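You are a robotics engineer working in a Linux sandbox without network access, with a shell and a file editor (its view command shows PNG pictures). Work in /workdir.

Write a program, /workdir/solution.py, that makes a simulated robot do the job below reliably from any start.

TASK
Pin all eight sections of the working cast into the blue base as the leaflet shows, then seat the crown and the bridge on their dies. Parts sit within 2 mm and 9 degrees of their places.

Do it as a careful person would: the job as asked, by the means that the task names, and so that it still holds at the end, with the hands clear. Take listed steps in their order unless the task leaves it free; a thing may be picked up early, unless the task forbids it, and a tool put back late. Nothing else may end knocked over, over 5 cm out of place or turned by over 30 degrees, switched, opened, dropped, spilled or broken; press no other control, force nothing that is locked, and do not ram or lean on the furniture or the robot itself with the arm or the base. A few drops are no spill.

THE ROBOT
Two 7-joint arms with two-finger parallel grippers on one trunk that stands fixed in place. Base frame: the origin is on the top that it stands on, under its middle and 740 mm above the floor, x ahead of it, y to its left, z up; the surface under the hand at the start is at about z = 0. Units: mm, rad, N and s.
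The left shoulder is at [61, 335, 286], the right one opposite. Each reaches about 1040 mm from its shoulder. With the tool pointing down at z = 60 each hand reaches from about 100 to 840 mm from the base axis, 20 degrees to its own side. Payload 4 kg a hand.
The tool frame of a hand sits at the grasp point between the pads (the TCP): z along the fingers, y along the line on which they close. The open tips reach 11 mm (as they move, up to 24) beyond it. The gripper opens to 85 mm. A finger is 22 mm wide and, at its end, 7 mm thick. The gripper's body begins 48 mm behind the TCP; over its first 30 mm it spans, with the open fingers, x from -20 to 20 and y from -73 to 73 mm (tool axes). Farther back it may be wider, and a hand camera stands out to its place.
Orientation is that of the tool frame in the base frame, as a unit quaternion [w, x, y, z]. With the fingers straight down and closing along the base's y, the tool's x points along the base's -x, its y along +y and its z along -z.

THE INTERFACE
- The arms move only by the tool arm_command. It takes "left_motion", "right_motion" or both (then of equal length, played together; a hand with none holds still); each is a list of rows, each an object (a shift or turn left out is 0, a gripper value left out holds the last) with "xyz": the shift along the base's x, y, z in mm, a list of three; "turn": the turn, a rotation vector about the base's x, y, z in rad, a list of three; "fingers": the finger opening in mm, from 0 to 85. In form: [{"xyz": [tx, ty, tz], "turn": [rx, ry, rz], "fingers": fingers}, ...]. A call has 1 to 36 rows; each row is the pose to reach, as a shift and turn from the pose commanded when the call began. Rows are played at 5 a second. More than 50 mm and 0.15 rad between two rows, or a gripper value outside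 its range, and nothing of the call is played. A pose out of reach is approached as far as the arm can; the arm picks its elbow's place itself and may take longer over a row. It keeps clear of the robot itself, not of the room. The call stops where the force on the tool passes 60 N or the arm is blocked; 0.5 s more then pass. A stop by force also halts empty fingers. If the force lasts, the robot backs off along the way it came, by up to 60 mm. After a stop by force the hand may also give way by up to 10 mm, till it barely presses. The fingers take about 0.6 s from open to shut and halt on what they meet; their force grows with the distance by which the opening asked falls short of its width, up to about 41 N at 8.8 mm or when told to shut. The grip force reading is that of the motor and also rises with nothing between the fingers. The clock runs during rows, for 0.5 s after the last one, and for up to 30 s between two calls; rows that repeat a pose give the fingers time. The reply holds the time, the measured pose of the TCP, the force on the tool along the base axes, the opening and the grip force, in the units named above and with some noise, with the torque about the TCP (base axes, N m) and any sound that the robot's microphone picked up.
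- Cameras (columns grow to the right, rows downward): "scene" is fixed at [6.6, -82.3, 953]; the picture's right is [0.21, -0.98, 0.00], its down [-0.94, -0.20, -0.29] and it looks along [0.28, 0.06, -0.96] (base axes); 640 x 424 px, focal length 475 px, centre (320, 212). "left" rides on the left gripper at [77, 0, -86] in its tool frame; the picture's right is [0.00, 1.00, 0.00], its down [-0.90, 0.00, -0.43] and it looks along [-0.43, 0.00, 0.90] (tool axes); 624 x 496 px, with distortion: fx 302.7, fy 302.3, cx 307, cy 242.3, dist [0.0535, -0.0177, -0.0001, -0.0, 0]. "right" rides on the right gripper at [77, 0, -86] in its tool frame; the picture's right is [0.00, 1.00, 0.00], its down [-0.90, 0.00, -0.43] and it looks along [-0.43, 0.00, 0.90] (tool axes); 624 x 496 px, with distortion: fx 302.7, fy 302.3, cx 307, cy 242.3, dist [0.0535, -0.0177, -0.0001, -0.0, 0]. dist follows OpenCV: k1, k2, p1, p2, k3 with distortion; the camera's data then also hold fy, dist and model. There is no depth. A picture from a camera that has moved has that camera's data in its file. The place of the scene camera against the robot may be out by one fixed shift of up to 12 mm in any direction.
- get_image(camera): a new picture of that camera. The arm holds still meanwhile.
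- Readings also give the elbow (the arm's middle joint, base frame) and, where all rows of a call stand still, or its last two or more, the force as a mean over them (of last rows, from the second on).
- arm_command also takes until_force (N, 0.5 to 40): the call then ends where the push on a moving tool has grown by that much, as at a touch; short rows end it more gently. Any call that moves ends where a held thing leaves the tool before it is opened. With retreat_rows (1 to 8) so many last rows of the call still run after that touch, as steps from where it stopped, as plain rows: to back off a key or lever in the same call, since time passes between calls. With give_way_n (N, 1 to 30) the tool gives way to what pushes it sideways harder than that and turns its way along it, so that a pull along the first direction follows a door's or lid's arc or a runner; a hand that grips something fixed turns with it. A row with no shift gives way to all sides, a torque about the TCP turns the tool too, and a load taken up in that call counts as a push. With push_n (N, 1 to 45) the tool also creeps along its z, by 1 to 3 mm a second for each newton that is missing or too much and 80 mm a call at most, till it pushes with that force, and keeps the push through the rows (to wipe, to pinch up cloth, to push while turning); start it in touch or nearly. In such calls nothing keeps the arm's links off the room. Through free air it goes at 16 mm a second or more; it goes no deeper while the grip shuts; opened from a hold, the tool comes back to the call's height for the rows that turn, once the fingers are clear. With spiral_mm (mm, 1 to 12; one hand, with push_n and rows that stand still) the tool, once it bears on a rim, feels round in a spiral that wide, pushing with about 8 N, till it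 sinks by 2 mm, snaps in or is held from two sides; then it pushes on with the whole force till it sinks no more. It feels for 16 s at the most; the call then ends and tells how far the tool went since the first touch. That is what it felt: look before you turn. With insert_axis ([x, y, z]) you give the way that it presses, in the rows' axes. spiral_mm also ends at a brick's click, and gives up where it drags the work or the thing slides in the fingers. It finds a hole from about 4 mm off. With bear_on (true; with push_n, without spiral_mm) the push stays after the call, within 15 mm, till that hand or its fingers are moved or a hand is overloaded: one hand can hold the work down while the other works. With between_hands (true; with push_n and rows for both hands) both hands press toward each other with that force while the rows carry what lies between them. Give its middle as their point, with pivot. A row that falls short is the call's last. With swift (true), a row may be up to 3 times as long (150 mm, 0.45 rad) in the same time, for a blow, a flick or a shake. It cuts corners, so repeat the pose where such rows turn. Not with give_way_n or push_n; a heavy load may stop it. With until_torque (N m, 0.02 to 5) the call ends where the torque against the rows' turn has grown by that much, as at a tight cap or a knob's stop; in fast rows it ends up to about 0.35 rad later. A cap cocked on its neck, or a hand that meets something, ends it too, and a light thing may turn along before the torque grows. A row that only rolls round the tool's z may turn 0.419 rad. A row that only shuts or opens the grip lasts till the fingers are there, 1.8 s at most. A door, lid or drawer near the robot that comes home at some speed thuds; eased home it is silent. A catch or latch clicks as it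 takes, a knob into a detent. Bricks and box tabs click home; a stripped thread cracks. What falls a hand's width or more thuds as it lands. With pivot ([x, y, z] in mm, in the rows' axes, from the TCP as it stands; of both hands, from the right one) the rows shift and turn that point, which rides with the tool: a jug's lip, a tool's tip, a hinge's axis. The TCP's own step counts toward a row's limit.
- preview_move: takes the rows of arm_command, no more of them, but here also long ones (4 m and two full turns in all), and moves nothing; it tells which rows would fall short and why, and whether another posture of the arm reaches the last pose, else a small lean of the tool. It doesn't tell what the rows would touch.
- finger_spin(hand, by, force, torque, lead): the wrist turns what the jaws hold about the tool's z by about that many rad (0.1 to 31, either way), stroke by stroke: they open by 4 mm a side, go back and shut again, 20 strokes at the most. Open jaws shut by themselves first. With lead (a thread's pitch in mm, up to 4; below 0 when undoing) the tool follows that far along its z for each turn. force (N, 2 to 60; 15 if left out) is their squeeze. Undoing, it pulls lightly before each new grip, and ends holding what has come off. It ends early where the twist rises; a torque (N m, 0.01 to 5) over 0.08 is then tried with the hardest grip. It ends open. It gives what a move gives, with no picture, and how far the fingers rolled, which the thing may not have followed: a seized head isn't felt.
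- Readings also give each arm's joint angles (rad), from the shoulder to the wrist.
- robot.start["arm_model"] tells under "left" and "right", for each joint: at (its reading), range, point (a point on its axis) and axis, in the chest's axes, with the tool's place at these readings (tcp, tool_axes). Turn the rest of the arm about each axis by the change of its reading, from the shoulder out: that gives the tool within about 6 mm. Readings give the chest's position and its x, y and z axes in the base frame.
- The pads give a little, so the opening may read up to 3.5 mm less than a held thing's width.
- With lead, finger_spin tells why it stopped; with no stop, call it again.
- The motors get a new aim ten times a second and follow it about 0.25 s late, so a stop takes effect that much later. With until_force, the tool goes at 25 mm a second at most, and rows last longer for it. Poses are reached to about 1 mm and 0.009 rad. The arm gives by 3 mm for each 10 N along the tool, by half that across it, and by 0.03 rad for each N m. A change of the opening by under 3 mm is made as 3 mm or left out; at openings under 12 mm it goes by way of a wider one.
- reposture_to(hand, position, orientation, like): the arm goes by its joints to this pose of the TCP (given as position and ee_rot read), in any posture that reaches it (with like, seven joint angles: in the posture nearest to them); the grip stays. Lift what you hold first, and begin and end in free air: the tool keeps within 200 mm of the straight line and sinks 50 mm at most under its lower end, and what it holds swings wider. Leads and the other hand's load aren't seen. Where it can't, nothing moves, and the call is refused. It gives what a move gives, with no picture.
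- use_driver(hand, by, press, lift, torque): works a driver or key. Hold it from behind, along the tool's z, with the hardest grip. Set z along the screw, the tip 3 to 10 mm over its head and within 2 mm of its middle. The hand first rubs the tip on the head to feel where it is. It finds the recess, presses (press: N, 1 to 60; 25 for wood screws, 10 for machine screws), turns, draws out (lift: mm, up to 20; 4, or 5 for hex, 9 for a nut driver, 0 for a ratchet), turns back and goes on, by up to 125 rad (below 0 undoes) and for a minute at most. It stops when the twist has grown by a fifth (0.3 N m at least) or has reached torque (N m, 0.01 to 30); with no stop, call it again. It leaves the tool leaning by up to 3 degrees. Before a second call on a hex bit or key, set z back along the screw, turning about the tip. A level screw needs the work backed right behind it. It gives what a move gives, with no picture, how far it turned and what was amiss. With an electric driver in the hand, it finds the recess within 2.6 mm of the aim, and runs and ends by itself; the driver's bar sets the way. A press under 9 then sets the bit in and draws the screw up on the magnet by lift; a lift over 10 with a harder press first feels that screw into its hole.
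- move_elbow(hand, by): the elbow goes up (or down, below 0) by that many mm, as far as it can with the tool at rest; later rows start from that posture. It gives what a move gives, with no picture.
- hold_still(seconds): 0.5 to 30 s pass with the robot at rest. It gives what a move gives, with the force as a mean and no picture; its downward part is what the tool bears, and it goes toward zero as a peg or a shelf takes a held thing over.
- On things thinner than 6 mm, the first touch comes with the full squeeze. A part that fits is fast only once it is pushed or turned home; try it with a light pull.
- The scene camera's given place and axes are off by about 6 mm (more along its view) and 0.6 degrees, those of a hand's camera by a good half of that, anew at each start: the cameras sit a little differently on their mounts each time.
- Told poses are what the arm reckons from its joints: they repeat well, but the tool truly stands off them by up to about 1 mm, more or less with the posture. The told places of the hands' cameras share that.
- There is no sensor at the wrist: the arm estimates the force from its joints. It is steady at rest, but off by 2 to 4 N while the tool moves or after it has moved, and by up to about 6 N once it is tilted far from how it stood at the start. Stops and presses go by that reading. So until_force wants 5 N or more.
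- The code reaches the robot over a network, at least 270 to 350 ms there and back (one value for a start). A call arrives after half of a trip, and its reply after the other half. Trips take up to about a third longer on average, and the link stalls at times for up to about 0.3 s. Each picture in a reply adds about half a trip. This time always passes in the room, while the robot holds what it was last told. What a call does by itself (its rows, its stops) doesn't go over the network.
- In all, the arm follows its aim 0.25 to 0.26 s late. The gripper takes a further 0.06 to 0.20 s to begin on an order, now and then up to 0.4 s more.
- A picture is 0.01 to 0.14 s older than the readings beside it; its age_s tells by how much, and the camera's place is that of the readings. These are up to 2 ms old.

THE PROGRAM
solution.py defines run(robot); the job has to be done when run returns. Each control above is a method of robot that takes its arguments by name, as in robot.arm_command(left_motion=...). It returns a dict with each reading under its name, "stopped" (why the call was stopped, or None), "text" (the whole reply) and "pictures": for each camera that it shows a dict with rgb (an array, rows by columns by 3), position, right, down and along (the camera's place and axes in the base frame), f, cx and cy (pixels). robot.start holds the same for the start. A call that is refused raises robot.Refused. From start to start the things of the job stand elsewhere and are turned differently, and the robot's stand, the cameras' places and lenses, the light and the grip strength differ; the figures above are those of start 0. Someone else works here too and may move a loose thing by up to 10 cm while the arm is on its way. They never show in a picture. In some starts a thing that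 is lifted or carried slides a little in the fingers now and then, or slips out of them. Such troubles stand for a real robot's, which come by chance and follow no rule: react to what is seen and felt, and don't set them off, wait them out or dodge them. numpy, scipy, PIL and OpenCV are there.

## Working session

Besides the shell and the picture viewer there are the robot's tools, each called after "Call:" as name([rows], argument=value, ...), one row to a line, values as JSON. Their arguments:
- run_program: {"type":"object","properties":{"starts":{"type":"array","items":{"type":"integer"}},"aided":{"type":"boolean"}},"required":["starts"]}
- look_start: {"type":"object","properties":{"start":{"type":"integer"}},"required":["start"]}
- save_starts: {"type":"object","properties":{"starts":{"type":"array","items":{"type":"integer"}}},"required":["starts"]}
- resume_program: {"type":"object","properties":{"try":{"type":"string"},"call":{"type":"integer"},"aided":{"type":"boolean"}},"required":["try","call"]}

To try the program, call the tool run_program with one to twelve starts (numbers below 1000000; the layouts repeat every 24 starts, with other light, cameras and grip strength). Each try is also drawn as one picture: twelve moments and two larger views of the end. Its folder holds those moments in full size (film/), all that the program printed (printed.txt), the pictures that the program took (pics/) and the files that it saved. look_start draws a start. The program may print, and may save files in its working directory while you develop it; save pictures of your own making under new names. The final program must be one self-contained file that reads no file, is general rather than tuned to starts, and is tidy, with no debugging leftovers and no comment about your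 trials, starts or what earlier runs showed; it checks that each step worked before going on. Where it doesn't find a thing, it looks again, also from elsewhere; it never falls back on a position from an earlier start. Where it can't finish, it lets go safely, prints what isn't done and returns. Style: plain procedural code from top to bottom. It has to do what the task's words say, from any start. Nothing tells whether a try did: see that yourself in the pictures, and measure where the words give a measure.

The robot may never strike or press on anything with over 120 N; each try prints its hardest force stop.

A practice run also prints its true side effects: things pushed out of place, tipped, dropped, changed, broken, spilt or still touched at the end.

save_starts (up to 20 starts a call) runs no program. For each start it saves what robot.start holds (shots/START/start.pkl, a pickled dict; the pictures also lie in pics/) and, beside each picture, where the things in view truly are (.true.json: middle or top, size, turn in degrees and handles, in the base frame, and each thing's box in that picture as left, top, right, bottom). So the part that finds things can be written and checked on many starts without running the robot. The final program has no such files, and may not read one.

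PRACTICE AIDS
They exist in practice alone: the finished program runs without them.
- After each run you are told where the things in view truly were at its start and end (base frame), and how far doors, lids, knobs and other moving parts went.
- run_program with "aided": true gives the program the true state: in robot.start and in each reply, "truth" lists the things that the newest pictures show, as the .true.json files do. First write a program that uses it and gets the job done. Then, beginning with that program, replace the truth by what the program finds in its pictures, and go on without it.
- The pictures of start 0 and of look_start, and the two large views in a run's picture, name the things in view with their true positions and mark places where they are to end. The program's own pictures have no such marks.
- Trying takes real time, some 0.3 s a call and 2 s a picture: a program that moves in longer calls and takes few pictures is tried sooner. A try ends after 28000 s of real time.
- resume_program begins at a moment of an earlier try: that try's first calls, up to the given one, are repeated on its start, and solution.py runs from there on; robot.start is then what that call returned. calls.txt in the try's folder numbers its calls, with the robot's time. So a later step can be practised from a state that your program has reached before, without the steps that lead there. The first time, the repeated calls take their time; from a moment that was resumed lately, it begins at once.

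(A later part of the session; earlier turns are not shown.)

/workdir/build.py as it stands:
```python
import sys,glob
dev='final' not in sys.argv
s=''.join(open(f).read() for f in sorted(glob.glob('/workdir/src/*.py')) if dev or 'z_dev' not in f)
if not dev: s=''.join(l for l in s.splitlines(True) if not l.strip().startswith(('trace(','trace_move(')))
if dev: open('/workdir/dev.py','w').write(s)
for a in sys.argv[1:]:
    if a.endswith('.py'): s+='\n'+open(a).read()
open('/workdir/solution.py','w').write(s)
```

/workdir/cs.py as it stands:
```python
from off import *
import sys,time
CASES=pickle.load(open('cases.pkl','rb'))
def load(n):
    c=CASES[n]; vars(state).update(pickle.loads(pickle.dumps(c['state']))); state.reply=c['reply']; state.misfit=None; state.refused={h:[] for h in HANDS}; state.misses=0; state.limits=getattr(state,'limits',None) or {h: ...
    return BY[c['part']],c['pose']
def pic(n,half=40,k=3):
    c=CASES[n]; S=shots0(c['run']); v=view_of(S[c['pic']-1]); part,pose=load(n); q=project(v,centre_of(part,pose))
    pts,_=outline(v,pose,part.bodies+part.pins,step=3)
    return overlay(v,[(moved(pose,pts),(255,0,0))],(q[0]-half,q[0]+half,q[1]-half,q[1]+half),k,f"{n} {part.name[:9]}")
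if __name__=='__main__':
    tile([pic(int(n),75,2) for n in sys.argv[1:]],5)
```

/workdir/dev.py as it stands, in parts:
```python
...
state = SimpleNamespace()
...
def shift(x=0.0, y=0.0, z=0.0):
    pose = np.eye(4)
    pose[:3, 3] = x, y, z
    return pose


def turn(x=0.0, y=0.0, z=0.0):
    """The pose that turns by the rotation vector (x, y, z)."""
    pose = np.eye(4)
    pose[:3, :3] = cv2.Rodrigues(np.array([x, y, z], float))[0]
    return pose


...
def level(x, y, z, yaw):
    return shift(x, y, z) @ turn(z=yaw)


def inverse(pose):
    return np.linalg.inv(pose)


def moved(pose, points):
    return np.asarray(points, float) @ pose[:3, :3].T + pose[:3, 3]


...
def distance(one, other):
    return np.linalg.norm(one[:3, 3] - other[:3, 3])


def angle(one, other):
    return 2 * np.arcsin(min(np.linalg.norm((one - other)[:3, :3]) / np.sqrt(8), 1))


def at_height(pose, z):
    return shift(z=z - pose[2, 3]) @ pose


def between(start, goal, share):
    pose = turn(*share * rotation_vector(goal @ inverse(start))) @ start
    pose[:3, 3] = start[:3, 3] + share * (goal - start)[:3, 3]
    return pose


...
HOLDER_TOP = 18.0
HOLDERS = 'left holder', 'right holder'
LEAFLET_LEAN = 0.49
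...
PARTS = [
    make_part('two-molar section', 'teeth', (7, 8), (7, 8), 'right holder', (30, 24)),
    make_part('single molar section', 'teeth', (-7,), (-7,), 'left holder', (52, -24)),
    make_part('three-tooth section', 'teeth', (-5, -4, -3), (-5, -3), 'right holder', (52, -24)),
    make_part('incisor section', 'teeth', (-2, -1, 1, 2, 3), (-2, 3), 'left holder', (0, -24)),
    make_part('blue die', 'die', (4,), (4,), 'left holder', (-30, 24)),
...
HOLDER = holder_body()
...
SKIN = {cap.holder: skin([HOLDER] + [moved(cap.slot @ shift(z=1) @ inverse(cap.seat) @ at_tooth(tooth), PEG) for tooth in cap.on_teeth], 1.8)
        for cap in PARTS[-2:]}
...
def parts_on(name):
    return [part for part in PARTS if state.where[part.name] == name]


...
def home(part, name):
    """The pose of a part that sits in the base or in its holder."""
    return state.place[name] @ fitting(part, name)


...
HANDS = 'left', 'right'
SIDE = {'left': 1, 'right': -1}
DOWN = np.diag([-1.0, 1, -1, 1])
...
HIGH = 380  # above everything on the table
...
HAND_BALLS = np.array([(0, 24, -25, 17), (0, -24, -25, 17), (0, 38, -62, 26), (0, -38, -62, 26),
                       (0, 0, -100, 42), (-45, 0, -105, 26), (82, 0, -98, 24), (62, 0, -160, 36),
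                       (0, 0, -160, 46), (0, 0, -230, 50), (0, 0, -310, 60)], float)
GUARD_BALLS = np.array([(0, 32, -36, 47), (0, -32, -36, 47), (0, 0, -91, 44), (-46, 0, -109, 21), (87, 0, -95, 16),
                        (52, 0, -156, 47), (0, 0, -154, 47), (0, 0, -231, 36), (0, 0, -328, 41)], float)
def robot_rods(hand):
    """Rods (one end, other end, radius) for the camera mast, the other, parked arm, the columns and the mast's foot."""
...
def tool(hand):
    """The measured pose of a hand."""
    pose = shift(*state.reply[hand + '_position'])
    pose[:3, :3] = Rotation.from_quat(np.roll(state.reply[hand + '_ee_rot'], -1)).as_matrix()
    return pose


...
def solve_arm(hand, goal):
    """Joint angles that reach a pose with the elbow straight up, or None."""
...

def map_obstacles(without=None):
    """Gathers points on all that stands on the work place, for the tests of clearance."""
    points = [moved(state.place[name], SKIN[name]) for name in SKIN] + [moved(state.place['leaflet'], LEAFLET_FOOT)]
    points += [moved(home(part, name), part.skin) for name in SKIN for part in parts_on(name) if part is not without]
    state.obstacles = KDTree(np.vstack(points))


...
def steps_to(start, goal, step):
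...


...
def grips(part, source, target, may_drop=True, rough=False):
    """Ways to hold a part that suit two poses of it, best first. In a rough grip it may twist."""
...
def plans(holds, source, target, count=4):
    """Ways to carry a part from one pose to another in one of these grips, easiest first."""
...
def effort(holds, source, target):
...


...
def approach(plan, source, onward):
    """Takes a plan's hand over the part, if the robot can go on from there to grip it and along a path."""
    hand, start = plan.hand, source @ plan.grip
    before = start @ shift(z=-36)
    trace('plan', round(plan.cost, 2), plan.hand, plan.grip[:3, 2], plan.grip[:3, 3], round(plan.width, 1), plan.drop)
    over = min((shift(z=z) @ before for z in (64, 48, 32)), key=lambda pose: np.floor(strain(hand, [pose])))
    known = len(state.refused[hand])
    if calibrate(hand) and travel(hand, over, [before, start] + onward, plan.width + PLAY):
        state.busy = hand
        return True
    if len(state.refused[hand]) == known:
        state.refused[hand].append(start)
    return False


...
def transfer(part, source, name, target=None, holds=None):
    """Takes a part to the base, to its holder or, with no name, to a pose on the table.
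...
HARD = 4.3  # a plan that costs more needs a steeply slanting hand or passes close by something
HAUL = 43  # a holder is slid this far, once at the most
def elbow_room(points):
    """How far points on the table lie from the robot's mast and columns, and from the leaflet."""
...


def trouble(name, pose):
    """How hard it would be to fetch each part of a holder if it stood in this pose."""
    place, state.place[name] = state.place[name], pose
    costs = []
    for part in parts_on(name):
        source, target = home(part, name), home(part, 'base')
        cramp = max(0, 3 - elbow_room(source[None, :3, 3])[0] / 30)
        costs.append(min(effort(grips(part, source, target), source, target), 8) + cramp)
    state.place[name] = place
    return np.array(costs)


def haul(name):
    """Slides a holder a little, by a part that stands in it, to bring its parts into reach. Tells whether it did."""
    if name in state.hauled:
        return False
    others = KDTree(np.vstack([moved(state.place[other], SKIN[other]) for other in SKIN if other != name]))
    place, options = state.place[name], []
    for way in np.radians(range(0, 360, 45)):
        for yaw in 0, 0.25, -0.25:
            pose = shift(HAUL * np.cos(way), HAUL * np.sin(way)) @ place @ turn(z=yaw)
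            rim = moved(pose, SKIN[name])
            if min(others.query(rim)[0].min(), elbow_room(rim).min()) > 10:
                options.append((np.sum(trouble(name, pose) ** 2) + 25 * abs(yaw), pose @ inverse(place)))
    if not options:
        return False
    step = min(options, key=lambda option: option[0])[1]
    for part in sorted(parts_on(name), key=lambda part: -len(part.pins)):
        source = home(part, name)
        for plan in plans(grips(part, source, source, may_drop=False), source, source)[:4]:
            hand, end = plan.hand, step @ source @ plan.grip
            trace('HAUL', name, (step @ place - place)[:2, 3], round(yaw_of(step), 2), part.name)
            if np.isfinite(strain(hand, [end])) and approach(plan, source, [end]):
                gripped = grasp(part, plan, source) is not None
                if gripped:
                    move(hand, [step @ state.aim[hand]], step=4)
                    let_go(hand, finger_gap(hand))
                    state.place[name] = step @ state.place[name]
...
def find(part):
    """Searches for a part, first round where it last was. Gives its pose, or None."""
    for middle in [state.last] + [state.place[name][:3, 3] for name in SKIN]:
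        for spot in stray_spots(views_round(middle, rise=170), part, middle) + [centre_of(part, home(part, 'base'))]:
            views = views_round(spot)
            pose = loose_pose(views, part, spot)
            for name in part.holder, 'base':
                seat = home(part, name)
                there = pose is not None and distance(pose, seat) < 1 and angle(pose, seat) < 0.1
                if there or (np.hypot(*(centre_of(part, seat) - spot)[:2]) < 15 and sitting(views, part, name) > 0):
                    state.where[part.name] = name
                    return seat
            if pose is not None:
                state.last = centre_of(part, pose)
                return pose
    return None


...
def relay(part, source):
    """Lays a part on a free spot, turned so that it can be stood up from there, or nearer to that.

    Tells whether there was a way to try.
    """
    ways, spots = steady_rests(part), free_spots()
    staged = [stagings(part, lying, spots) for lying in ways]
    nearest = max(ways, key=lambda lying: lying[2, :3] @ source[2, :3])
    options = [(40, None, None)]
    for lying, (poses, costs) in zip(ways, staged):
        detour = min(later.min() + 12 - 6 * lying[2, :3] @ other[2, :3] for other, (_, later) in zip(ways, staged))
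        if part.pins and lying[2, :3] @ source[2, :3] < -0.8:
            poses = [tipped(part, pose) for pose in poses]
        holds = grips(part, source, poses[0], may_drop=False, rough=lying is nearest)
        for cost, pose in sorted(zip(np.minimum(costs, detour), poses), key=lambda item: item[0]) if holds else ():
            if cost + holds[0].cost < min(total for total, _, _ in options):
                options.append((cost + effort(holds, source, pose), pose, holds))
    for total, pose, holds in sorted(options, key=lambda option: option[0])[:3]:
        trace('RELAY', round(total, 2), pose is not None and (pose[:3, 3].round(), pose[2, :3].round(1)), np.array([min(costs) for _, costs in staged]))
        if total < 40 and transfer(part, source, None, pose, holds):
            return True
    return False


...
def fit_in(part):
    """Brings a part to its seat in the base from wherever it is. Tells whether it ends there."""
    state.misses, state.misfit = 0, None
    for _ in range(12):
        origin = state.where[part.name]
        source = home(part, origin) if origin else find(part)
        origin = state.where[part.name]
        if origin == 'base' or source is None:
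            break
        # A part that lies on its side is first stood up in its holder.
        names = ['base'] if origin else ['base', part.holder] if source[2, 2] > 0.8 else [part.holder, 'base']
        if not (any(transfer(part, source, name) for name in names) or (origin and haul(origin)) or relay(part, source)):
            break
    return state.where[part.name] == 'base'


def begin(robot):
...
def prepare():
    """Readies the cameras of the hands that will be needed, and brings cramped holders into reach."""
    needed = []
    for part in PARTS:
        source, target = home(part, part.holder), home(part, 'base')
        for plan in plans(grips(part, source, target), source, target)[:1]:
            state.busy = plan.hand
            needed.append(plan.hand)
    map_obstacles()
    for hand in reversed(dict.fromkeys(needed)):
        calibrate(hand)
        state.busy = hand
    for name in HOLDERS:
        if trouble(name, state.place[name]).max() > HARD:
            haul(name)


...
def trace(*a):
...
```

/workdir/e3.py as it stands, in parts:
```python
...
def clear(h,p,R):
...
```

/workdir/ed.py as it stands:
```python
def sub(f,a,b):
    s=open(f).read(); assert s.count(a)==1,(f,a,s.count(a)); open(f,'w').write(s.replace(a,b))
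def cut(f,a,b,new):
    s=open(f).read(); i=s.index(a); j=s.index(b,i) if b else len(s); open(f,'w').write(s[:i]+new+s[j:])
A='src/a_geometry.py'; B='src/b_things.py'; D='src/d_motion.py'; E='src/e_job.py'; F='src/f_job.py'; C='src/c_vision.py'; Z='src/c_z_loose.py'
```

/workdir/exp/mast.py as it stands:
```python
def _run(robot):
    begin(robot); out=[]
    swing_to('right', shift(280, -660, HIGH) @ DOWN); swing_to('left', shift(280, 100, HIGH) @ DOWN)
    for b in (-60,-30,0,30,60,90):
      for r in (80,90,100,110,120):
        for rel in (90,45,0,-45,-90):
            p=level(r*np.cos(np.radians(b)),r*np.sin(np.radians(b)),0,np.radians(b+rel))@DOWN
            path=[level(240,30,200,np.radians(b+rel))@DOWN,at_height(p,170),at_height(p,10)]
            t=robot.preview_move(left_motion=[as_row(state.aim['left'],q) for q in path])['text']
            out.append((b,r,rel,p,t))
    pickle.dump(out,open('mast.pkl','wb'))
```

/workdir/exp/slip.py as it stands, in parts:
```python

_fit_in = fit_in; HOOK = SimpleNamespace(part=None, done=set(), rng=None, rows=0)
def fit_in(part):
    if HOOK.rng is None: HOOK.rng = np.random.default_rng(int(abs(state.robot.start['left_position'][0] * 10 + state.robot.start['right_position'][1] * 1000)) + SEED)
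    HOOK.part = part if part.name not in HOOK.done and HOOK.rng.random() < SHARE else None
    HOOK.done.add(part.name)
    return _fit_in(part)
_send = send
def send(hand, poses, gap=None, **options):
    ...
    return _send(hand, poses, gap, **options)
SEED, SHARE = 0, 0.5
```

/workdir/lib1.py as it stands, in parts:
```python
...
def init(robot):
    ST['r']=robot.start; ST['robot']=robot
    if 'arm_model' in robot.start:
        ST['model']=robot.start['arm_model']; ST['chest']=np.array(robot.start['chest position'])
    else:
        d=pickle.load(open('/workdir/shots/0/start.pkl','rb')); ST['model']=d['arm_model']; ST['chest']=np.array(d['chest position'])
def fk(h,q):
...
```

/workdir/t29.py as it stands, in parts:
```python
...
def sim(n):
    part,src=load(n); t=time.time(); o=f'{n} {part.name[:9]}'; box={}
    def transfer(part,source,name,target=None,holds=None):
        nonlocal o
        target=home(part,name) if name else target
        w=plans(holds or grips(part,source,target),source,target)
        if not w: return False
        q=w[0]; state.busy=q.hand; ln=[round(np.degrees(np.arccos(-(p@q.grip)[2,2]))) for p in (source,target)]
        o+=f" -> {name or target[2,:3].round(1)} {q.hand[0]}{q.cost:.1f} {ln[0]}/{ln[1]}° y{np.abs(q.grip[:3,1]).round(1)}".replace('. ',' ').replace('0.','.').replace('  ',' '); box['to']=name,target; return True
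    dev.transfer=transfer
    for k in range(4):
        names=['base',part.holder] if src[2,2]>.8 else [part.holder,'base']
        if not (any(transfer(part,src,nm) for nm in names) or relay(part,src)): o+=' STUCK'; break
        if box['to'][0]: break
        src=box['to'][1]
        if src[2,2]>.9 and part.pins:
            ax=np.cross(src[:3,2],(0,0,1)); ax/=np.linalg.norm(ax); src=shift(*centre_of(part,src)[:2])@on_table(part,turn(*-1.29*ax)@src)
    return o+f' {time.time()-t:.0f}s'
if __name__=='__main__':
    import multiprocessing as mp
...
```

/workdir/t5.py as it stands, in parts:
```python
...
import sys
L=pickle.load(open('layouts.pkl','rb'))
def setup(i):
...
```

```bash
cd /workdir && cat > /tmp/e.py <<'E'
from ed import *
cut(F,'def trouble(name, pose):','def haul(name):','''def troubles(name, poses):
    """How hard it would be to fetch each part of a holder if it stood in each of these poses."""
    place, costs = state.place[name], []
    for part in parts_on(name):
        target = home(part, 'base')
        holds = grips(part, home(part, name), target)
        for pose in poses:
            state.place[name] = pose
            map_obstacles(without=part)
            source = home(part, name)
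            cramp = max(0, 2.8 - elbow_room(source[None, :3, 3])[0] / 30)
            costs.append(min(effort(holds, source, target), 8) + cramp)
        state.place[name] = place
    return np.reshape(costs, (-1, len(poses)))


''')
cut(F,"    place, options = state.place[name], []\n","    for part in sorted(parts_on(name)",'''    place = state.place[name]
    poses = [shift(HAUL * np.cos(way), HAUL * np.sin(way)) @ place @ turn(z=yaw)
             for way in np.radians(range(0, 360, 45)) for yaw in (0, 0.25, -0.25)]
    rims = [moved(pose, SKIN[name]) for pose in poses]
    poses = [pose for pose, rim in zip(poses, rims) if min(others.query(rim)[0].min(), elbow_room(rim).min()) > 10]
    if not poses:
        return False
    costs = (troubles(name, poses) ** 2).sum(0) + [25 * angle(pose, place) for pose in poses]
''')
sub(F,'''        source = home(part, name)
        for plan in plans(grips(part, source, source, may_drop=False)''','''        # On a single pin the holder may swivel, which takes its middle farther.
        step = between(place, poses[costs.argmin()], 1 if len(part.pins) > 1 else 0.8) @ inverse(place)
        source = home(part, name)
        for plan in plans(grips(part, source, source, may_drop=False)''')
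sub(F,"if trouble(name, state.place[name]).max() > HARD:","if troubles(name, [state.place[name]]).max() > HARD:")
E
python /tmp/e.py && python build.py && cat > fake.py <<'E'
"""Offline run of the whole job's planning with a kinematic stand-in for the robot and no vision."""
import os; os.environ['OMP_NUM_THREADS']='1'
import dev,sys
from dev import *
L=pickle.load(open('layouts.pkl','rb')); D0=pickle.load(open('shots/0/start.pkl','rb'))
lv=lambda p,z=0: level(p[0],p[1],z,np.radians(p[2]))
def place_of(i):
    return {'base':lv(L[i]['base'],62),'left holder':lv(L[i]['hl']),'right holder':lv(L[i]['hr']),'leaflet':lv(L[i]['leaf'])@shift(0,-97)}
def rooms(pl):
    state.place=pl; o=[]
    for n in HOLDERS:
        rim=moved(pl[n],HOLDER); sk=moved(pl[n],SKIN[n]); x,y,_=moved(inverse(pl['leaflet']),sk).T
        o+=[min(np.hypot(*(sk-(60,s*330,0)).T[:2]).min() for s in(1,-1)),np.hypot(*sk.T[:2]).min(),np.maximum(-y,np.abs(x)-210).min(),np.hypot(*(sk-pl['base'][:3,3]).T[:2]).min()]
    return np.reshape(o,(2,4)).min(0)
def random_place(seed):
    g=np.random.default_rng(seed); b=lv(L[g.integers(24)]['base'],0)
    while 1:
        pl={'base':at_height(b,62),'left holder':b@lv((-g.uniform(70,238),g.uniform(-143,50),g.uniform(-40,40))),'right holder':b@lv((g.uniform(70,238),g.uniform(-143,50),g.uniform(-40,40))),
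            'leaflet':b@lv((g.uniform(-100,70),g.uniform(160,265),g.uniform(-13,13)))@shift(0,-97)}
        if (rooms(pl)>ROOMS).all() and KDTree(moved(pl['left holder'],SKIN['left holder'])).query(moved(pl['right holder'],SKIN['right holder']))[0].min()>10: return pl
ROOMS=np.min([rooms(place_of(i)) for i in range(24)],0)
NOTES=[]
class Fake:
    class Refused(Exception): pass
    def __init__(s): s.r=dict(D0); s.start=s.r; s.r.update(stopped=None,text='')
    def put(s,hand,p):
        s.r=dict(s.r); s.r[hand+'_position']=p[:3,3].copy(); s.r[hand+'_ee_rot']=np.roll(Rotation.from_matrix(p[:3,:3]).as_quat(),1); return s.r
    def poses(s,kw):
        hand='left' if 'left_motion' in kw else 'right'; a=state.aim[hand]; P=[]
        for r in kw[hand+'_motion']:
            p=turn(*r['turn'])@a; p[:3,3]=a[:3,3]+r['xyz']; P.append(p)
        return hand,a,P
    def bad(s,hand,a,P):
        lim=state.limits[hand]; b=solve_arm(hand,a)
        for n,p in enumerate(P):
            for q in steps_to(a,p,40):
                j=solve_arm(hand,q)
                if j is None or (j<lim[:,0]-.02).any() or (j>lim[:,1]+.02).any() or (b is not None and np.abs(j-b).max()>2): return n+1,'joint'
                balls=moved(q,GUARD_BALLS[:,:3]); b=j
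                for one,other,radius in robot_rods(hand):
                    rod=np.subtract(other,one); ne=one+np.clip((balls-one)@rod/(rod@rod),0,1)[:,None]*rod
                    if np.min(np.linalg.norm(balls-ne,axis=1)-radius-GUARD_BALLS[:,3])<-4: return n+1,'body'
            a=p
    def arm_command(s,**kw):
        hand,a,P=s.poses(kw); b=s.bad(hand,a,P)
        if b and a[2,3]<300: NOTES.append(f'!{b[1]}:{sys._getframe(3).f_code.co_name}')
        if hasattr(state,'obstacles'):
            c=min(np.min(state.obstacles.query(moved(p,HAND_BALLS[:,:3]))[0]-HAND_BALLS[:,3]) for p in P)
            if c<-1 and sys._getframe(3).f_code.co_name!='haul': NOTES.append(f'!hit{c:.0f}:{sys._getframe(3).f_code.co_name}')
        return s.put(hand,P[-1])
    def preview_move(s,**kw):
        b=s.bad(*s.poses(kw)); return {'text':f'fall short: row {b[0]} ({b[1]})' if b else 'ok'}
    def reposture_to(s,hand,position,orientation,like):
        p=shift(*position); p[:3,:3]=Rotation.from_quat(np.roll(orientation,-1)).as_matrix(); return s.put(hand,p)
def patch():
    dev.look=lambda hand: SimpleNamespace(tool=tool(hand),hand=hand)
    dev.locate=lambda *a:True; dev.fit_held=lambda v,p,h:h; dev.sitting=lambda *a:1; dev.views_round=lambda *a,**k:[]
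    dev.holding=lambda h:state.loaded; dev.finger_gap=lambda h:state.asked[h]+3.4*state.loaded
    dev.calibrate=lambda h:True; dev.fit_loose=lambda v,p,s,d:(s,1); dev.trace_move=lambda *a:None
    def tr(*a):
        if a[0]=='=====': NOTES.append('|'+a[1][:3])
        elif a[0]=='plan': NOTES.append(f"{a[2][0]}{a[1]:.1f}"+('' if abs(a[3][1])<.05 and abs(a[5])>0 else 'x'))
        elif a[0]=='HAUL': NOTES.append(f'H{a[1][0]}')
        elif a[0]=='RELAY' and a[1]<40: NOTES.append('RELAY')
    dev.trace=tr
def job(seed):
    patch(); NOTES.clear(); t=time.time(); pl=place_of(seed) if seed<24 else random_place(seed)
    begin(Fake()); state.place=pl
    for h in HANDS: state.aim[h]=shift(280,660*SIDE[h],HIGH)@DOWN; state.reply=state.robot.put(h,state.aim[h])
    _sd=dev.set_down
    def sd(part,hand,held,pose): _sd(part,hand,held,pose); state.lying=pose; NOTES.append('DOWN')
    dev.set_down=sd; dev.find=lambda part:state.lying
    try:
        prepare()
        for p in PARTS:
            dev.trace('=====',p.name)
            if not fit_in(p): NOTES.append('FAIL')
    except Exception: NOTES.append(traceback.format_exc())
    dev.set_down=_sd
    o=[]
    for n in NOTES:
        if not o or n!=o[-1] or n[0]!='!': o.append(n)
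    return f'{seed} '+' '.join(o).replace(' |','|')+f' {time.time()-t:.0f}s'
if __name__=='__main__':
    import multiprocessing as mp
    A=[n for a in sys.argv[1:] for n in (range(*map(int,a.split(':'))) if ':' in a else [int(a)])]
    for r in mp.Pool(2).imap(job,A): print(r,flush=True)
E
python -c "from fake import *; print(ROOMS)"; time python fake.py 0:24
```

```text
[66.29 67.82 20.47 66.  ]
0 |two l0.8|sin l1.1|thr l1.6|inc r3.3|blu r1.8|too l2.5|gre r2.5|red r1.9|bri l3.2|cro l2.3 30s
1 |two l0.8|sin r1.7|thr r3.9|inc r2.9|blu r3.3|too r6.3|gre r2.8|red r1.9|bri r2.6|cro r2.8 25s
2 |two l1.8|sin l1.5|thr l2.9|inc l2.7|blu l1.8|too l3.1|gre l1.9|red l2.3|bri l3.3 l4.1 l4.2 l5.0|cro l2.3 24s
3 Hr l1.9|two l1.5|sin l1.1|thr l2.9|inc l2.7|blu l1.8|too l2.6|gre l2.2|red l1.9|bri l3.0|cro l2.3 38s
4 |two r0.8|sin l1.9|thr r3.1|inc l3.3|blu l1.8|too r2.5|gre l2.5|red l3.0|bri r3.6|cro l2.9 22s
5 |two l1.3|sin l1.7|thr l2.7|inc l2.7|blu l1.8|too l2.5|gre l1.9|red l1.9|bri l2.6|cro l2.3 28s
6 Hr l1.3|two l0.8|sin l1.1|thr l2.5|inc l3.2|blu l1.8|too l1.9|gre r2.5|red r2.2|bri r2.6|cro r2.3 39s
7 |two r0.8|sin l1.7|thr r2.7|inc l3.3|blu l1.8|too r2.5|gre l3.6|red l2.3|bri l3.0|cro l2.3 30s
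8 |two l1.9|sin l1.1|thr l2.6|inc l2.7|blu l1.8|too l2.4|gre l1.9|red l2.3|bri l2.6|cro l2.3 35s
9 Hr l1.8|two l1.8|sin l1.1|thr l2.7|inc l2.7|blu l1.8|too l3.1|gre l1.9|red l2.1|bri l3.2 l4.0 l4.8|cro l2.3 52s
10 |two r0.9|sin r1.1|thr r2.7|inc l3.3|blu l1.8|too l3.3|gre l1.9|red l2.7|bri l3.6|cro l2.3 32s
11 |two r0.9|sin l1.7|thr r3.0|inc l3.3|blu l1.8|too r2.9|gre l2.5|red l2.9|bri r4.0|cro r2.3 33s
12 |two l0.8|sin l1.1|thr l2.3|inc l2.7|blu l1.8|too l2.2|gre l1.9|red l1.9|bri l2.6|cro l2.3 30s
13 |two r1.3|sin r1.1|thr l3.7|inc l2.7|blu l1.8|too l2.8|gre l1.9|red l2.5|bri l3.0|cro l2.3 36s
14 Hr l1.0|two l1.2|sin l1.1|thr l2.0|inc l2.7|blu l1.8|too l1.9|gre l1.9|red l1.9|bri l2.6|cro l2.3 43s
15 |two r1.1|sin l1.7|thr r2.6|inc l3.3|blu l1.8|too l2.8|gre l1.9|red r2.5|bri l3.6|cro l2.3 39s
16 Hl Hl l4.9x|two l1.1|sin l2.1|thr l2.8|inc l2.7|blu l1.8|too r2.5|gre l2.5|red l1.9|bri l2.7|cro l2.6 39s
17 Hr l1.4|two l0.8|sin l2.1|thr l2.6|inc l2.8|blu l1.8|too l1.9|gre l2.2|red l1.9|bri l2.6|cro l2.3 38s
18 Hl l4.4x|two l0.8|sin l2.4x|thr r2.2|inc r5.8x|blu l2.6|too l1.9|gre l2.2|red l2.3|bri l2.6|cro l2.9 58s
19 |two l0.8|sin l1.1|thr l1.9|inc l2.7|blu l1.8|too l2.1|gre l1.9|red l3.8|bri l2.6|cro l2.3 37s
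20 |two l0.8|sin r1.7|thr r1.6|inc r3.7|blu l2.9|too l1.9|gre r3.4|red r1.9|bri r2.6|cro r2.8 31s
21 Hl r3.7|two r1.4|sin r1.1|thr l3.3|inc l2.7|blu l1.8|too l2.5|gre l1.9|red l2.4|bri l2.6|cro l2.3 51s
22 |two l0.8|sin l2.1|thr r2.2|inc r5.2x|blu l2.5|too l1.9|gre l2.1|red r2.5|bri r2.6|cro r2.7 31s
23 |two r0.8|sin l1.7|thr r2.6|inc l3.3|blu l1.8|too r2.5|gre l2.5|red l2.3|bri l3.0|cro l2.3 35s
real	7m25.686s
user	14m10.333s
sys	0m0.323s
```

```bash
cd /workdir && cat > /tmp/e.py <<'E'
from ed import *
cut(F,'def troubles(name, poses):','def haul(name):','''def troubles(name, poses):
    """How hard it would be to fetch each part of a holder in its turn, if the holder stood in each of these poses."""
    place, where, costs = state.place[name], dict(state.where), []
    for part in PARTS:
        if where[part.name] == name:
            target = home(part, 'base')
            holds = grips(part, home(part, name), target)
            for pose in poses:
                state.place[name] = pose
                map_obstacles(without=part)
                cramp = max(0, 2.8 - elbow_room(home(part, name)[None, :3, 3])[0] / 30)
                costs.append(min(effort(holds, home(part, name), target), 8) + cramp)
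            state.place[name] = place
        state.where[part.name] = 'base'
    state.where = where
    return np.reshape(costs, (-1, len(poses)))


''')
sub(F,"for z in (64, 48, 32))","for z in (64, 48, 32, 16))")
E
python /tmp/e.py && python build.py && (python fake.py 0:24 100:160 > v/fake1.txt 2>&1 &) ; sleep 570; cat v/fake1.txt
```

```text
0 |two l0.8|sin l1.1|thr l1.6|inc r3.3|blu r1.8|too l2.5|gre r2.5|red r1.9|bri l3.2|cro l2.3 40s
1 Hr l0.8|two l0.8|sin r1.7|thr r1.6|inc r2.9|blu r3.3|too r1.9|gre r2.8|red r1.9|bri r2.6|cro r2.8 69s
2 |two l1.8|sin l1.5|thr l2.9|inc l2.7|blu l1.8|too l3.1|gre l1.9|red l2.3|bri l3.3|cro l2.3 39s
3 Hr l1.9|two l1.5|sin l1.1|thr l2.9|inc l2.7|blu l1.8|too l2.6|gre l2.2|red l1.9|bri l3.0|cro l2.3 62s
4 |two r0.8|sin l1.9|thr r3.1|inc l3.3|blu l1.8|too r2.5|gre l2.5|red l3.0|bri r3.6|cro l2.9 41s
5 |two l1.3|sin l1.7|thr l2.7|inc l2.7|blu l1.8|too l2.5|gre l1.9|red l1.9|bri l2.6|cro l2.3 42s
6 Hr l1.3|two l0.8|sin l1.1|thr l2.5|inc l3.2|blu l1.8|too l1.9|gre r2.5|red r2.2|bri r2.6|cro r2.3 60s
7 Hl l3.3|two r1.4|sin r1.6|thr r2.1|inc l3.3|blu l1.8|too r2.5|gre r2.8|red r2.1|bri r2.6|cro r2.3 58s
8 |two l1.9|sin l1.1|thr l2.6|inc l2.7|blu l1.8|too l2.4|gre l1.9|red l2.3|bri l2.6|cro l2.3 35s
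9 Hr l1.8|two l1.8|sin l1.1|thr l2.7|inc l2.7|blu l1.8|too l3.1|gre l1.9|red l2.1|bri l3.2|cro l2.3 53s
10 |two r0.9|sin r1.1|thr r2.7|inc l3.3|blu l1.8|too l3.3|gre l1.9|red l2.7|bri l3.6|cro l2.3 42s
11 |two r0.9|sin l1.7|thr r3.0|inc l3.3|blu l1.8|too r2.9|gre l2.5|red l2.9|bri r4.0|cro r2.3 32s
12 |two l0.8|sin l1.1|thr l2.3|inc l2.7|blu l1.8|too l2.2|gre l1.9|red l1.9|bri l2.6|cro l2.3 41s
13 |two r1.3|sin r1.1|thr l3.7|inc l2.7|blu l1.8|too l2.8|gre l1.9|red l2.5|bri l3.0|cro l2.3 43s
14 Hr l1.0|two l1.2|sin l1.1|thr l2.0|inc l2.7|blu l1.8|too l1.9|gre l1.9|red l1.9|bri l2.6|cro l2.3 50s
15 |two r1.1|sin l1.7|thr r2.6|inc l3.3|blu l1.8|too l2.8|gre l1.9|red r2.5|bri l3.6|cro l2.3 37s
16 Hl Hl l4.9x|two l1.1|sin l2.1|thr l2.8|inc l2.7|blu l1.8|too r2.5|gre l2.5|red l1.9|bri l2.7|cro l2.6 40s
17 Hr l1.4|two l0.8|sin l2.1|thr l2.6|inc l2.8|blu l1.8|too l1.9|gre l2.2|red l1.9|bri l2.6|cro l2.3 50s
18 Hl l4.4x|two l0.8|sin l2.4x|thr r2.2|inc r5.8x|blu l2.6|too l1.9|gre l2.2|red l2.3|bri l2.6|cro l2.9 53s
19 |two l0.8|sin l1.1|thr l1.9|inc l2.7|blu l1.8|too l2.1|gre l1.9|red l3.8|bri l2.6|cro l2.3 35s
20 |two l0.8|sin r1.7|thr r1.6|inc r3.7|blu l2.9|too l1.9|gre r3.4|red r1.9|bri r2.6|cro r2.8 41s
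21 Hl r3.7|two r1.4|sin r1.1|thr l3.3|inc l2.7|blu l1.8|too l2.5|gre l1.9|red l2.4|bri l2.6|cro l2.3 58s
22 Hl l4.1x|two l0.8|sin r1.7|thr r1.6|inc r3.8|blu l2.5|too l1.9|gre l1.9|red r2.5|bri r2.6|cro r2.3 69s
23 |two r0.8|sin l1.7|thr r2.6|inc l3.3|blu l1.8|too r2.5|gre l2.5|red l2.3|bri l3.0|cro l2.3 40s
```

```bash
sleep 575; tail -n +25 /workdir/v/fake1.txt
```

```text
100 Hl l5.3x|two l0.8|sin r2.7|thr r1.6|inc r5.8x|blu r3.5|too r1.9|gre r3.2|red r1.9|bri r2.6|cro r3.0 60s
101 |two r0.8|sin l2.0|thr r2.9|inc l3.5|blu l1.8|too r2.9|gre l2.5|red l2.3|bri l3.8|cro l2.3 32s
102 Hr l1.6|two l1.3|sin l1.1|thr l2.7|inc l2.7|blu l1.8|too l2.5|gre l1.9|red l1.9|bri l3.0|cro l2.3 44s
103 Hr l2.3|two l2.8|sin l1.9|thr l3.6|inc l2.7|blu l1.8|too l3.3|gre l1.9|red l3.1|bri l3.1|cro l2.3 59s
104 |two l1.3|sin l1.7|thr l2.6|inc l2.7|blu l1.8|too l2.4|gre l1.9|red l1.9|bri l3.0|cro l2.3 34s
105 Hr l1.3|two l0.8|sin l1.4|thr l2.1|inc r3.3|blu r1.8|too l2.6|gre l3.0|red l2.4|bri l2.6|cro l2.7 44s
106 |two r1.2|sin r1.1|thr l3.3|inc l2.7|blu l1.9|too l2.5|gre l1.9|red l1.9|bri l2.6|cro l2.3 34s
107 |two r1.1|sin r1.1|thr r2.1|inc l3.3|blu l1.8|too r2.9|gre l2.5|red r2.7|bri r3.4|cro r2.3 28s
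108 Hr l1.0|two l0.8|sin l1.1|thr l2.6|inc l2.7|blu l1.8|too l2.0|gre l2.2|red l1.9|bri l2.6|cro l2.3 39s
109 |two r1.3|sin r1.1|thr l3.5|inc l2.7|blu l1.8|too l2.7|gre l1.9|red l2.1|bri l2.7|cro l2.3 38s
110 |two l1.6|sin l1.1|thr l2.7|inc l2.7|blu l1.8|too l2.5|gre l1.9|red l2.0|bri l3.0|cro l2.3 34s
111 Hl r5.3x|two r1.3|sin l2.4|thr l2.9|inc l2.7|blu l1.8|too l2.7|gre l1.9|red l2.0|bri l3.0|cro l2.3 56s
112 |two r0.8|sin l1.7|thr l2.7|inc l2.7|blu l1.8|too l2.5|gre l1.9|red l2.0|bri l2.6|cro l2.3 35s
113 |two l0.8|sin l1.1|thr l2.8|inc l2.7|blu l1.8|too l1.9|gre l1.9|red l2.3|bri l2.6|cro l2.3 37s
114 |two l1.1|sin l1.1|thr l2.0|inc l2.7|blu l1.8|too l2.0|gre l1.9|red l1.9|bri l2.6|cro l2.3 34s
115 Hr r1.8|two r1.9|sin r1.1|thr r5.3x|inc l3.3|blu l1.8|too r3.3|gre l2.5|red l2.7|bri RELAY r4.9x DOWN l3.2|cro l2.3 81s
116 |two r0.8|sin l1.7|thr r2.6|inc l3.7|blu l1.8|too r2.5|gre l2.7|red r2.5|bri r3.0|cro l2.9 39s
117 Hr l1.3|two l1.0|sin l1.1|thr l2.5|inc l2.7|blu l1.8|too l1.9|gre l1.9|red l1.9|bri l2.6|cro l2.3 56s
118 |two r1.1|sin r1.1|thr r2.8|inc l3.3|blu l1.8|too l3.0|gre l1.9|red l2.7|bri l3.0|cro l2.3 42s
119 |two r1.4|sin r1.1|thr l3.7|inc l2.7|blu l1.8|too l2.8|gre l1.9|red l2.8|bri l3.1|cro l2.3 42s
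120 |two l0.8|sin l2.1|thr l2.3|inc l2.7|blu l1.8|too l2.1|gre l1.9|red l1.9|bri l2.9|cro l2.3 38s
121 Hr l0.8|two l0.8|sin l1.1|thr l1.6|inc l2.7|blu l1.8|too l1.9|gre l1.9|red l1.9|bri l2.6|cro l2.3 61s
122 Hl l4.2x|two l0.8|sin r1.7|thr r1.6|inc r2.9|blu l2.4|too l1.9|gre r3.2|red r1.9|bri r2.6|cro r2.5 66s
123 |two l0.8|sin l1.4|thr l2.2|inc l2.7|blu l1.8|too l1.9|gre l2.2|red l1.9|bri l2.6|cro l2.3 41s
124 |two r1.3|sin r1.6|thr l3.3|inc l2.7|blu l1.8|too l2.5|gre l1.9|red l1.9|bri l2.6|cro l2.3 43s
125 |two r1.2|sin r1.1|thr l3.7|inc l2.7|blu l1.8|too l2.8|gre l1.9|red l2.3|bri l2.9|cro l2.3 42s
```

```bash
sleep 575; tail -n +48 /workdir/v/fake1.txt
```

```text
123 |two l0.8|sin l1.4|thr l2.2|inc l2.7|blu l1.8|too l1.9|gre l2.2|red l1.9|bri l2.6|cro l2.3 41s
124 |two r1.3|sin r1.6|thr l3.3|inc l2.7|blu l1.8|too l2.5|gre l1.9|red l1.9|bri l2.6|cro l2.3 43s
125 |two r1.2|sin r1.1|thr l3.7|inc l2.7|blu l1.8|too l2.8|gre l1.9|red l2.3|bri l2.9|cro l2.3 42s
126 |two r0.8|sin l1.7|thr l2.8|inc l2.7|blu l1.8|too l2.5|gre l1.9|red l2.0|bri l2.6|cro l2.3 41s
127 |two r0.8|sin r1.1|thr r2.1|inc l3.3|blu l1.8|too r2.5|gre r1.9|red r1.9|bri r2.6|cro r2.3 41s
128 |two l0.8|sin l1.1|thr l1.7|inc l2.7|blu l1.8|too l1.9|gre l2.3|red l1.9|bri l2.6|cro l2.3 40s
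129 Hr r1.8|two r1.3|sin l1.7|thr r3.5|inc l3.3|blu l1.8|too r3.3|gre l2.5|red l2.6|bri r4.4x|cro r2.9 62s
130 |two l1.4|sin l1.1|thr l2.1|inc l2.7|blu l1.8|too l1.9|gre l1.9|red l1.9|bri l2.6|cro l2.3 41s
131 |two r0.8|sin r2.5|thr r2.2|inc l3.3|blu l1.8|too l2.5|gre l1.9|red l1.9|bri l2.6|cro l2.4 39s
132 Hl l4.5x|two l0.8|sin r1.7|thr r1.6|inc r3.6|blu l2.4|too l1.9|gre l3.5|red l2.4|bri l2.6|cro l2.9 69s
133 |two r0.8|sin l1.7|thr r3.1|inc l3.3|blu l1.8|too r2.9|gre l2.5|red l2.0|bri l3.3|cro l2.3 38s
134 |two l0.8|sin r1.7|thr r1.6|inc r3.2|blu r3.1|too r1.9|gre r2.9|red r1.9|bri r2.6|cro r2.7 36s
135 Hl l2.7|two l0.8|sin l1.1|thr l2.3|inc l2.7|blu l1.8|too l2.1|gre l1.9|red l1.9|bri l2.6|cro l2.3 49s
136 Hl r5.3x|two r0.8|sin l2.5|thr r3.1|inc l3.3|blu l1.8|too r2.5|gre l2.5|red l2.3|bri r3.3|cro l2.9 52s
137 Hl r4.4x|two r0.8|sin r1.1|thr r2.1|inc l3.3|blu l1.8|too l1.9|gre l1.9|red l1.9|bri l2.6|cro l2.3 55s
138 |two r1.3|sin r1.1|thr l3.9|inc l2.7|blu l1.8|too l3.2|gre l1.9|red l2.4|bri l3.5|cro l2.3 35s
139 Hr r2.3|two r1.8|sin l1.7|thr l3.5|inc l2.7|blu l1.8|too l3.2|gre l1.9|red l2.8|bri l3.4|cro l2.3 53s
140 |two r1.1|sin r1.1|thr r2.0|inc l3.3|blu l1.8|too r2.9|gre l2.5|red r2.5|bri r3.0|cro r2.3 30s
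141 |two r1.9|sin r1.1|thr l3.7|inc l2.7|blu l1.8|too l2.8|gre l1.9|red l2.8|bri l3.0|cro l2.3 27s
142 |two l0.9|sin l1.1|thr l2.1|inc l2.7|blu l2.1|too l1.9|gre r2.5|red l2.5|bri l2.6|cro l2.3 25s
143 Hl l4.9x|two l0.8|sin l2.7|thr r2.2|inc r5.2x|blu l3.0|too l1.9|gre l2.5|red l2.3|bri l2.6|cro l2.9 55s
144 |two l1.0|sin l2.8x|thr l3.1|inc l3.4|blu l1.8|too l2.9|gre l1.9|red l1.9|bri l3.5|cro l3.0 35s
145 Hl r2.7|two r0.8|sin r1.1|thr r2.5|inc l3.3|blu l1.8|too r2.5|gre r2.0|red l3.4|bri r3.6|cro r2.3 53s
146 |two l1.6|sin l1.1|thr l2.3|inc l2.7|blu l1.8|too l2.1|gre l1.9|red l2.0|bri l2.6|cro l2.3 31s
147 Hl l4.9x|two l0.8|sin r1.7|thr r1.7|inc r3.2|blu r2.7|too r1.9|gre r2.7|red r1.9|bri r2.6|cro r2.3 62s
148 |two r1.1|sin r1.1|thr r1.9|inc l3.3|blu l1.8|too l2.4|gre l1.9|red l1.9|bri l2.6|cro l2.3 38s
149 |two r0.8|sin l2.0|thr r2.6|inc l3.7|blu l1.8|too l2.5|gre l1.9|red l1.9|bri l2.6|cro l2.3 38s
150 |two r0.8|sin l1.7|thr r3.0|inc l3.3|blu l1.8|too l2.8|gre l1.9|red l2.5|bri l3.0|cro l2.3 38s
151 |two l0.8|sin l1.1|thr l1.6|inc l2.7|blu l1.8|too l1.9|gre l2.2|red l1.9|bri l2.6|cro l2.3 37s
152 Hl l5.2x|two l0.8|sin l1.5|thr l2.4|inc l2.7|blu l1.8|too l2.2|gre l1.9|red l1.9|bri l2.6|cro l2.3 44s
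```

```bash
cd /workdir; tail -n 8 v/fake1.txt; grep -c . v/fake1.txt; grep -n "FAIL\|!" v/fake1.txt; pgrep -af fake.py
```

```text
152 Hl l5.2x|two l0.8|sin l1.5|thr l2.4|inc l2.7|blu l1.8|too l2.2|gre l1.9|red l1.9|bri l2.6|cro l2.3 44s
153 |two r1.2|sin l1.7|thr l2.7|inc l2.7|blu l1.8|too l2.5|gre l1.9|red l1.9|bri l2.6|cro l2.3 36s
154 |two r0.8|sin l1.7|thr r2.5|inc l3.3|blu l1.8|too r2.5|gre l2.5|red r2.5|bri r2.6|cro r2.8 33s
155 |two l2.0|sin l1.1|thr l2.3|inc l2.7|blu l1.8|too l2.1|gre l1.9|red l2.4|bri l2.6|cro l2.3 31s
156 |two r0.8|sin l2.2|thr r3.1|inc l3.3|blu l1.8|too r2.5|gre l2.5|red l2.3|bri r3.2|cro l2.9 41s
157 Hr l1.1|two l0.8|sin l1.1|thr l1.9|inc r3.3|blu r1.8|too l2.5|gre l3.0|red l1.9|bri l2.6|cro l2.3 43s
158 |two r0.8|sin r1.6|thr l3.7|inc l2.7|blu l1.8|too l2.8|gre l1.9|red l2.5|bri l3.0|cro l2.3 39s
159 Hr r1.8|two r1.3|sin r1.1|thr r4.9x|inc l3.3|blu l1.8|too r3.3|gre l2.5|red l3.1|bri r4.7x|cro r2.3 56s
84
```

```bash
cd /workdir && cat > /tmp/e.py <<'E'
from ed import *
sub(F,"there = pose is not None and distance(pose, seat) < 1 and angle(pose, seat) < 0.1",
      "there = pose is not None and distance(pose @ part.centre, seat @ part.centre) < 1.5 and pose[2, 2] > 0.98")
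E
python /tmp/e.py && python build.py && python cs.py 14 20 21 29 28 && OMP_NUM_THREADS=1 python t29.py 14 29 20 21
```

```text
14 two-molar -> base l5.6 52/40° y[1 0 .] 0s
29 blue die -> [ 1 -.1 0 ] l3.3 22/23° y[0 1 .] -> [ 1 -.1 0 ] l2.1 5/5° y[0 1 .] -> [-.3 -0  1 ] l6.4 58/48° y[0 1 .] -> left holder r5.9 58/32° y[0 1 .] 24s
20 single mo STUCK 7s
21 toothless STUCK 7s
```

View /workdir/v/a.png

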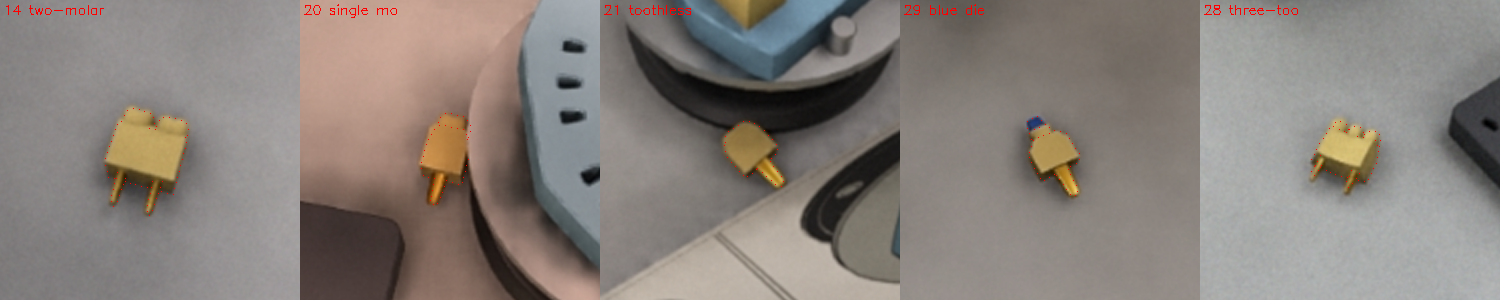

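```bash
cd /workdir && cat > /tmp/e.py <<'E'
from ed import *
sub(F,'''            if cost + holds[0].cost < min(total for total, _, _ in options):
''','''            fresh = all(distance(pose, old) > 30 or angle(pose, old) > 0.4 for old in state.laid)
            if fresh and cost + holds[0].cost < min(total for total, _, _ in options):
''')
sub(F,'''        if total < 40 and transfer(part, source, None, pose, holds):
''','''        if total < 40 and transfer(part, source, None, pose, holds):
            state.laid.append(pose)
''')
sub(F,"state.misses, state.misfit = 0, None\n","state.misses, state.misfit, state.laid = 0, None, []\n")
sub('cs.py',"state.misses=0;","state.misses=0; state.laid=[];")
sub('exp/slip.py',"    return _fit_in(part)\n","    if not _fit_in(part): raise RuntimeError('gave up')\n    return True\n")
sub('exp/slip.py',"SEED, SHARE = 0, 0.5","SEED, SHARE = 1, 0.3")
E
python /tmp/e.py && python build.py exp/slip.py && cat rec.py
```

```text
import sys,glob,re,pickle
from off import KEY
pat=sys.argv[1]; only=sys.argv[2] if len(sys.argv)>2 else ''; lim=int(sys.argv[3]) if len(sys.argv)>3 else 400
for d in sorted(glob.glob('/workdir/runs/'+pat+'*'),key=lambda d:int(d.split('start')[1])):
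    L=open(d+'/log.txt').read().split('\n'); S=pickle.load(open(d+'/shots.pkl','rb'))
    part=None; out=''; pic=0; hooked=False
    def flush():
        if hooked and only in part: print(d.split('start')[1],part,out if len(out)<lim else out[:lim]+' …'+out[-40:])
    for l in L:
        w=l[7:].strip()
        if w.startswith('====='): flush(); part=w[6:]; out=''; hooked=False
        elif w.startswith('pic'): pic=int(w.split()[1])
        elif w.startswith('HOOK') or 'left the tool' in w: hooked=True; out=' drop'+re.sub(r'[. ]+',' ',w[4:] if w[0]=='H' else w[5:26])
        elif w.startswith('spot'): out+=' s'+w.split()[-1]
        elif w.startswith('LOOSE'):
            t=next((t for s in S[pic::-1][:3] for t in s['truth'] or [] if part in KEY and KEY[part] in t['name']),None)
            out+=f" #{pic}L"+re.sub(r'array|[(),]|\.\d*(?=[ ,\]])|(?<=[\[ ]) +','',w[5:].replace(' 0.',' ',1))+(' T'+str([round(x) for x in t['centre']]).replace(',','') if t else ' T?')
        elif w.startswith('plan'): out+=' '+w.split()[2][0]+w.split()[1][:3]
        elif w.startswith('LEFT'): out+=' in'+re.search(r'\] (\S+)',w).group(1)
        elif w.startswith('refit'): out+=' rf'+w.split()[-1]
        elif w.startswith('preview') and 'ok' not in w[:11]: out+='!'
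        elif re.match('[A-Z]{3}|refused',w): out+=' '+w.split()[0]
        elif w.startswith('mv') and ('limit' in w or 'blocked' in w): out+=' FORCE'
    flush()
```

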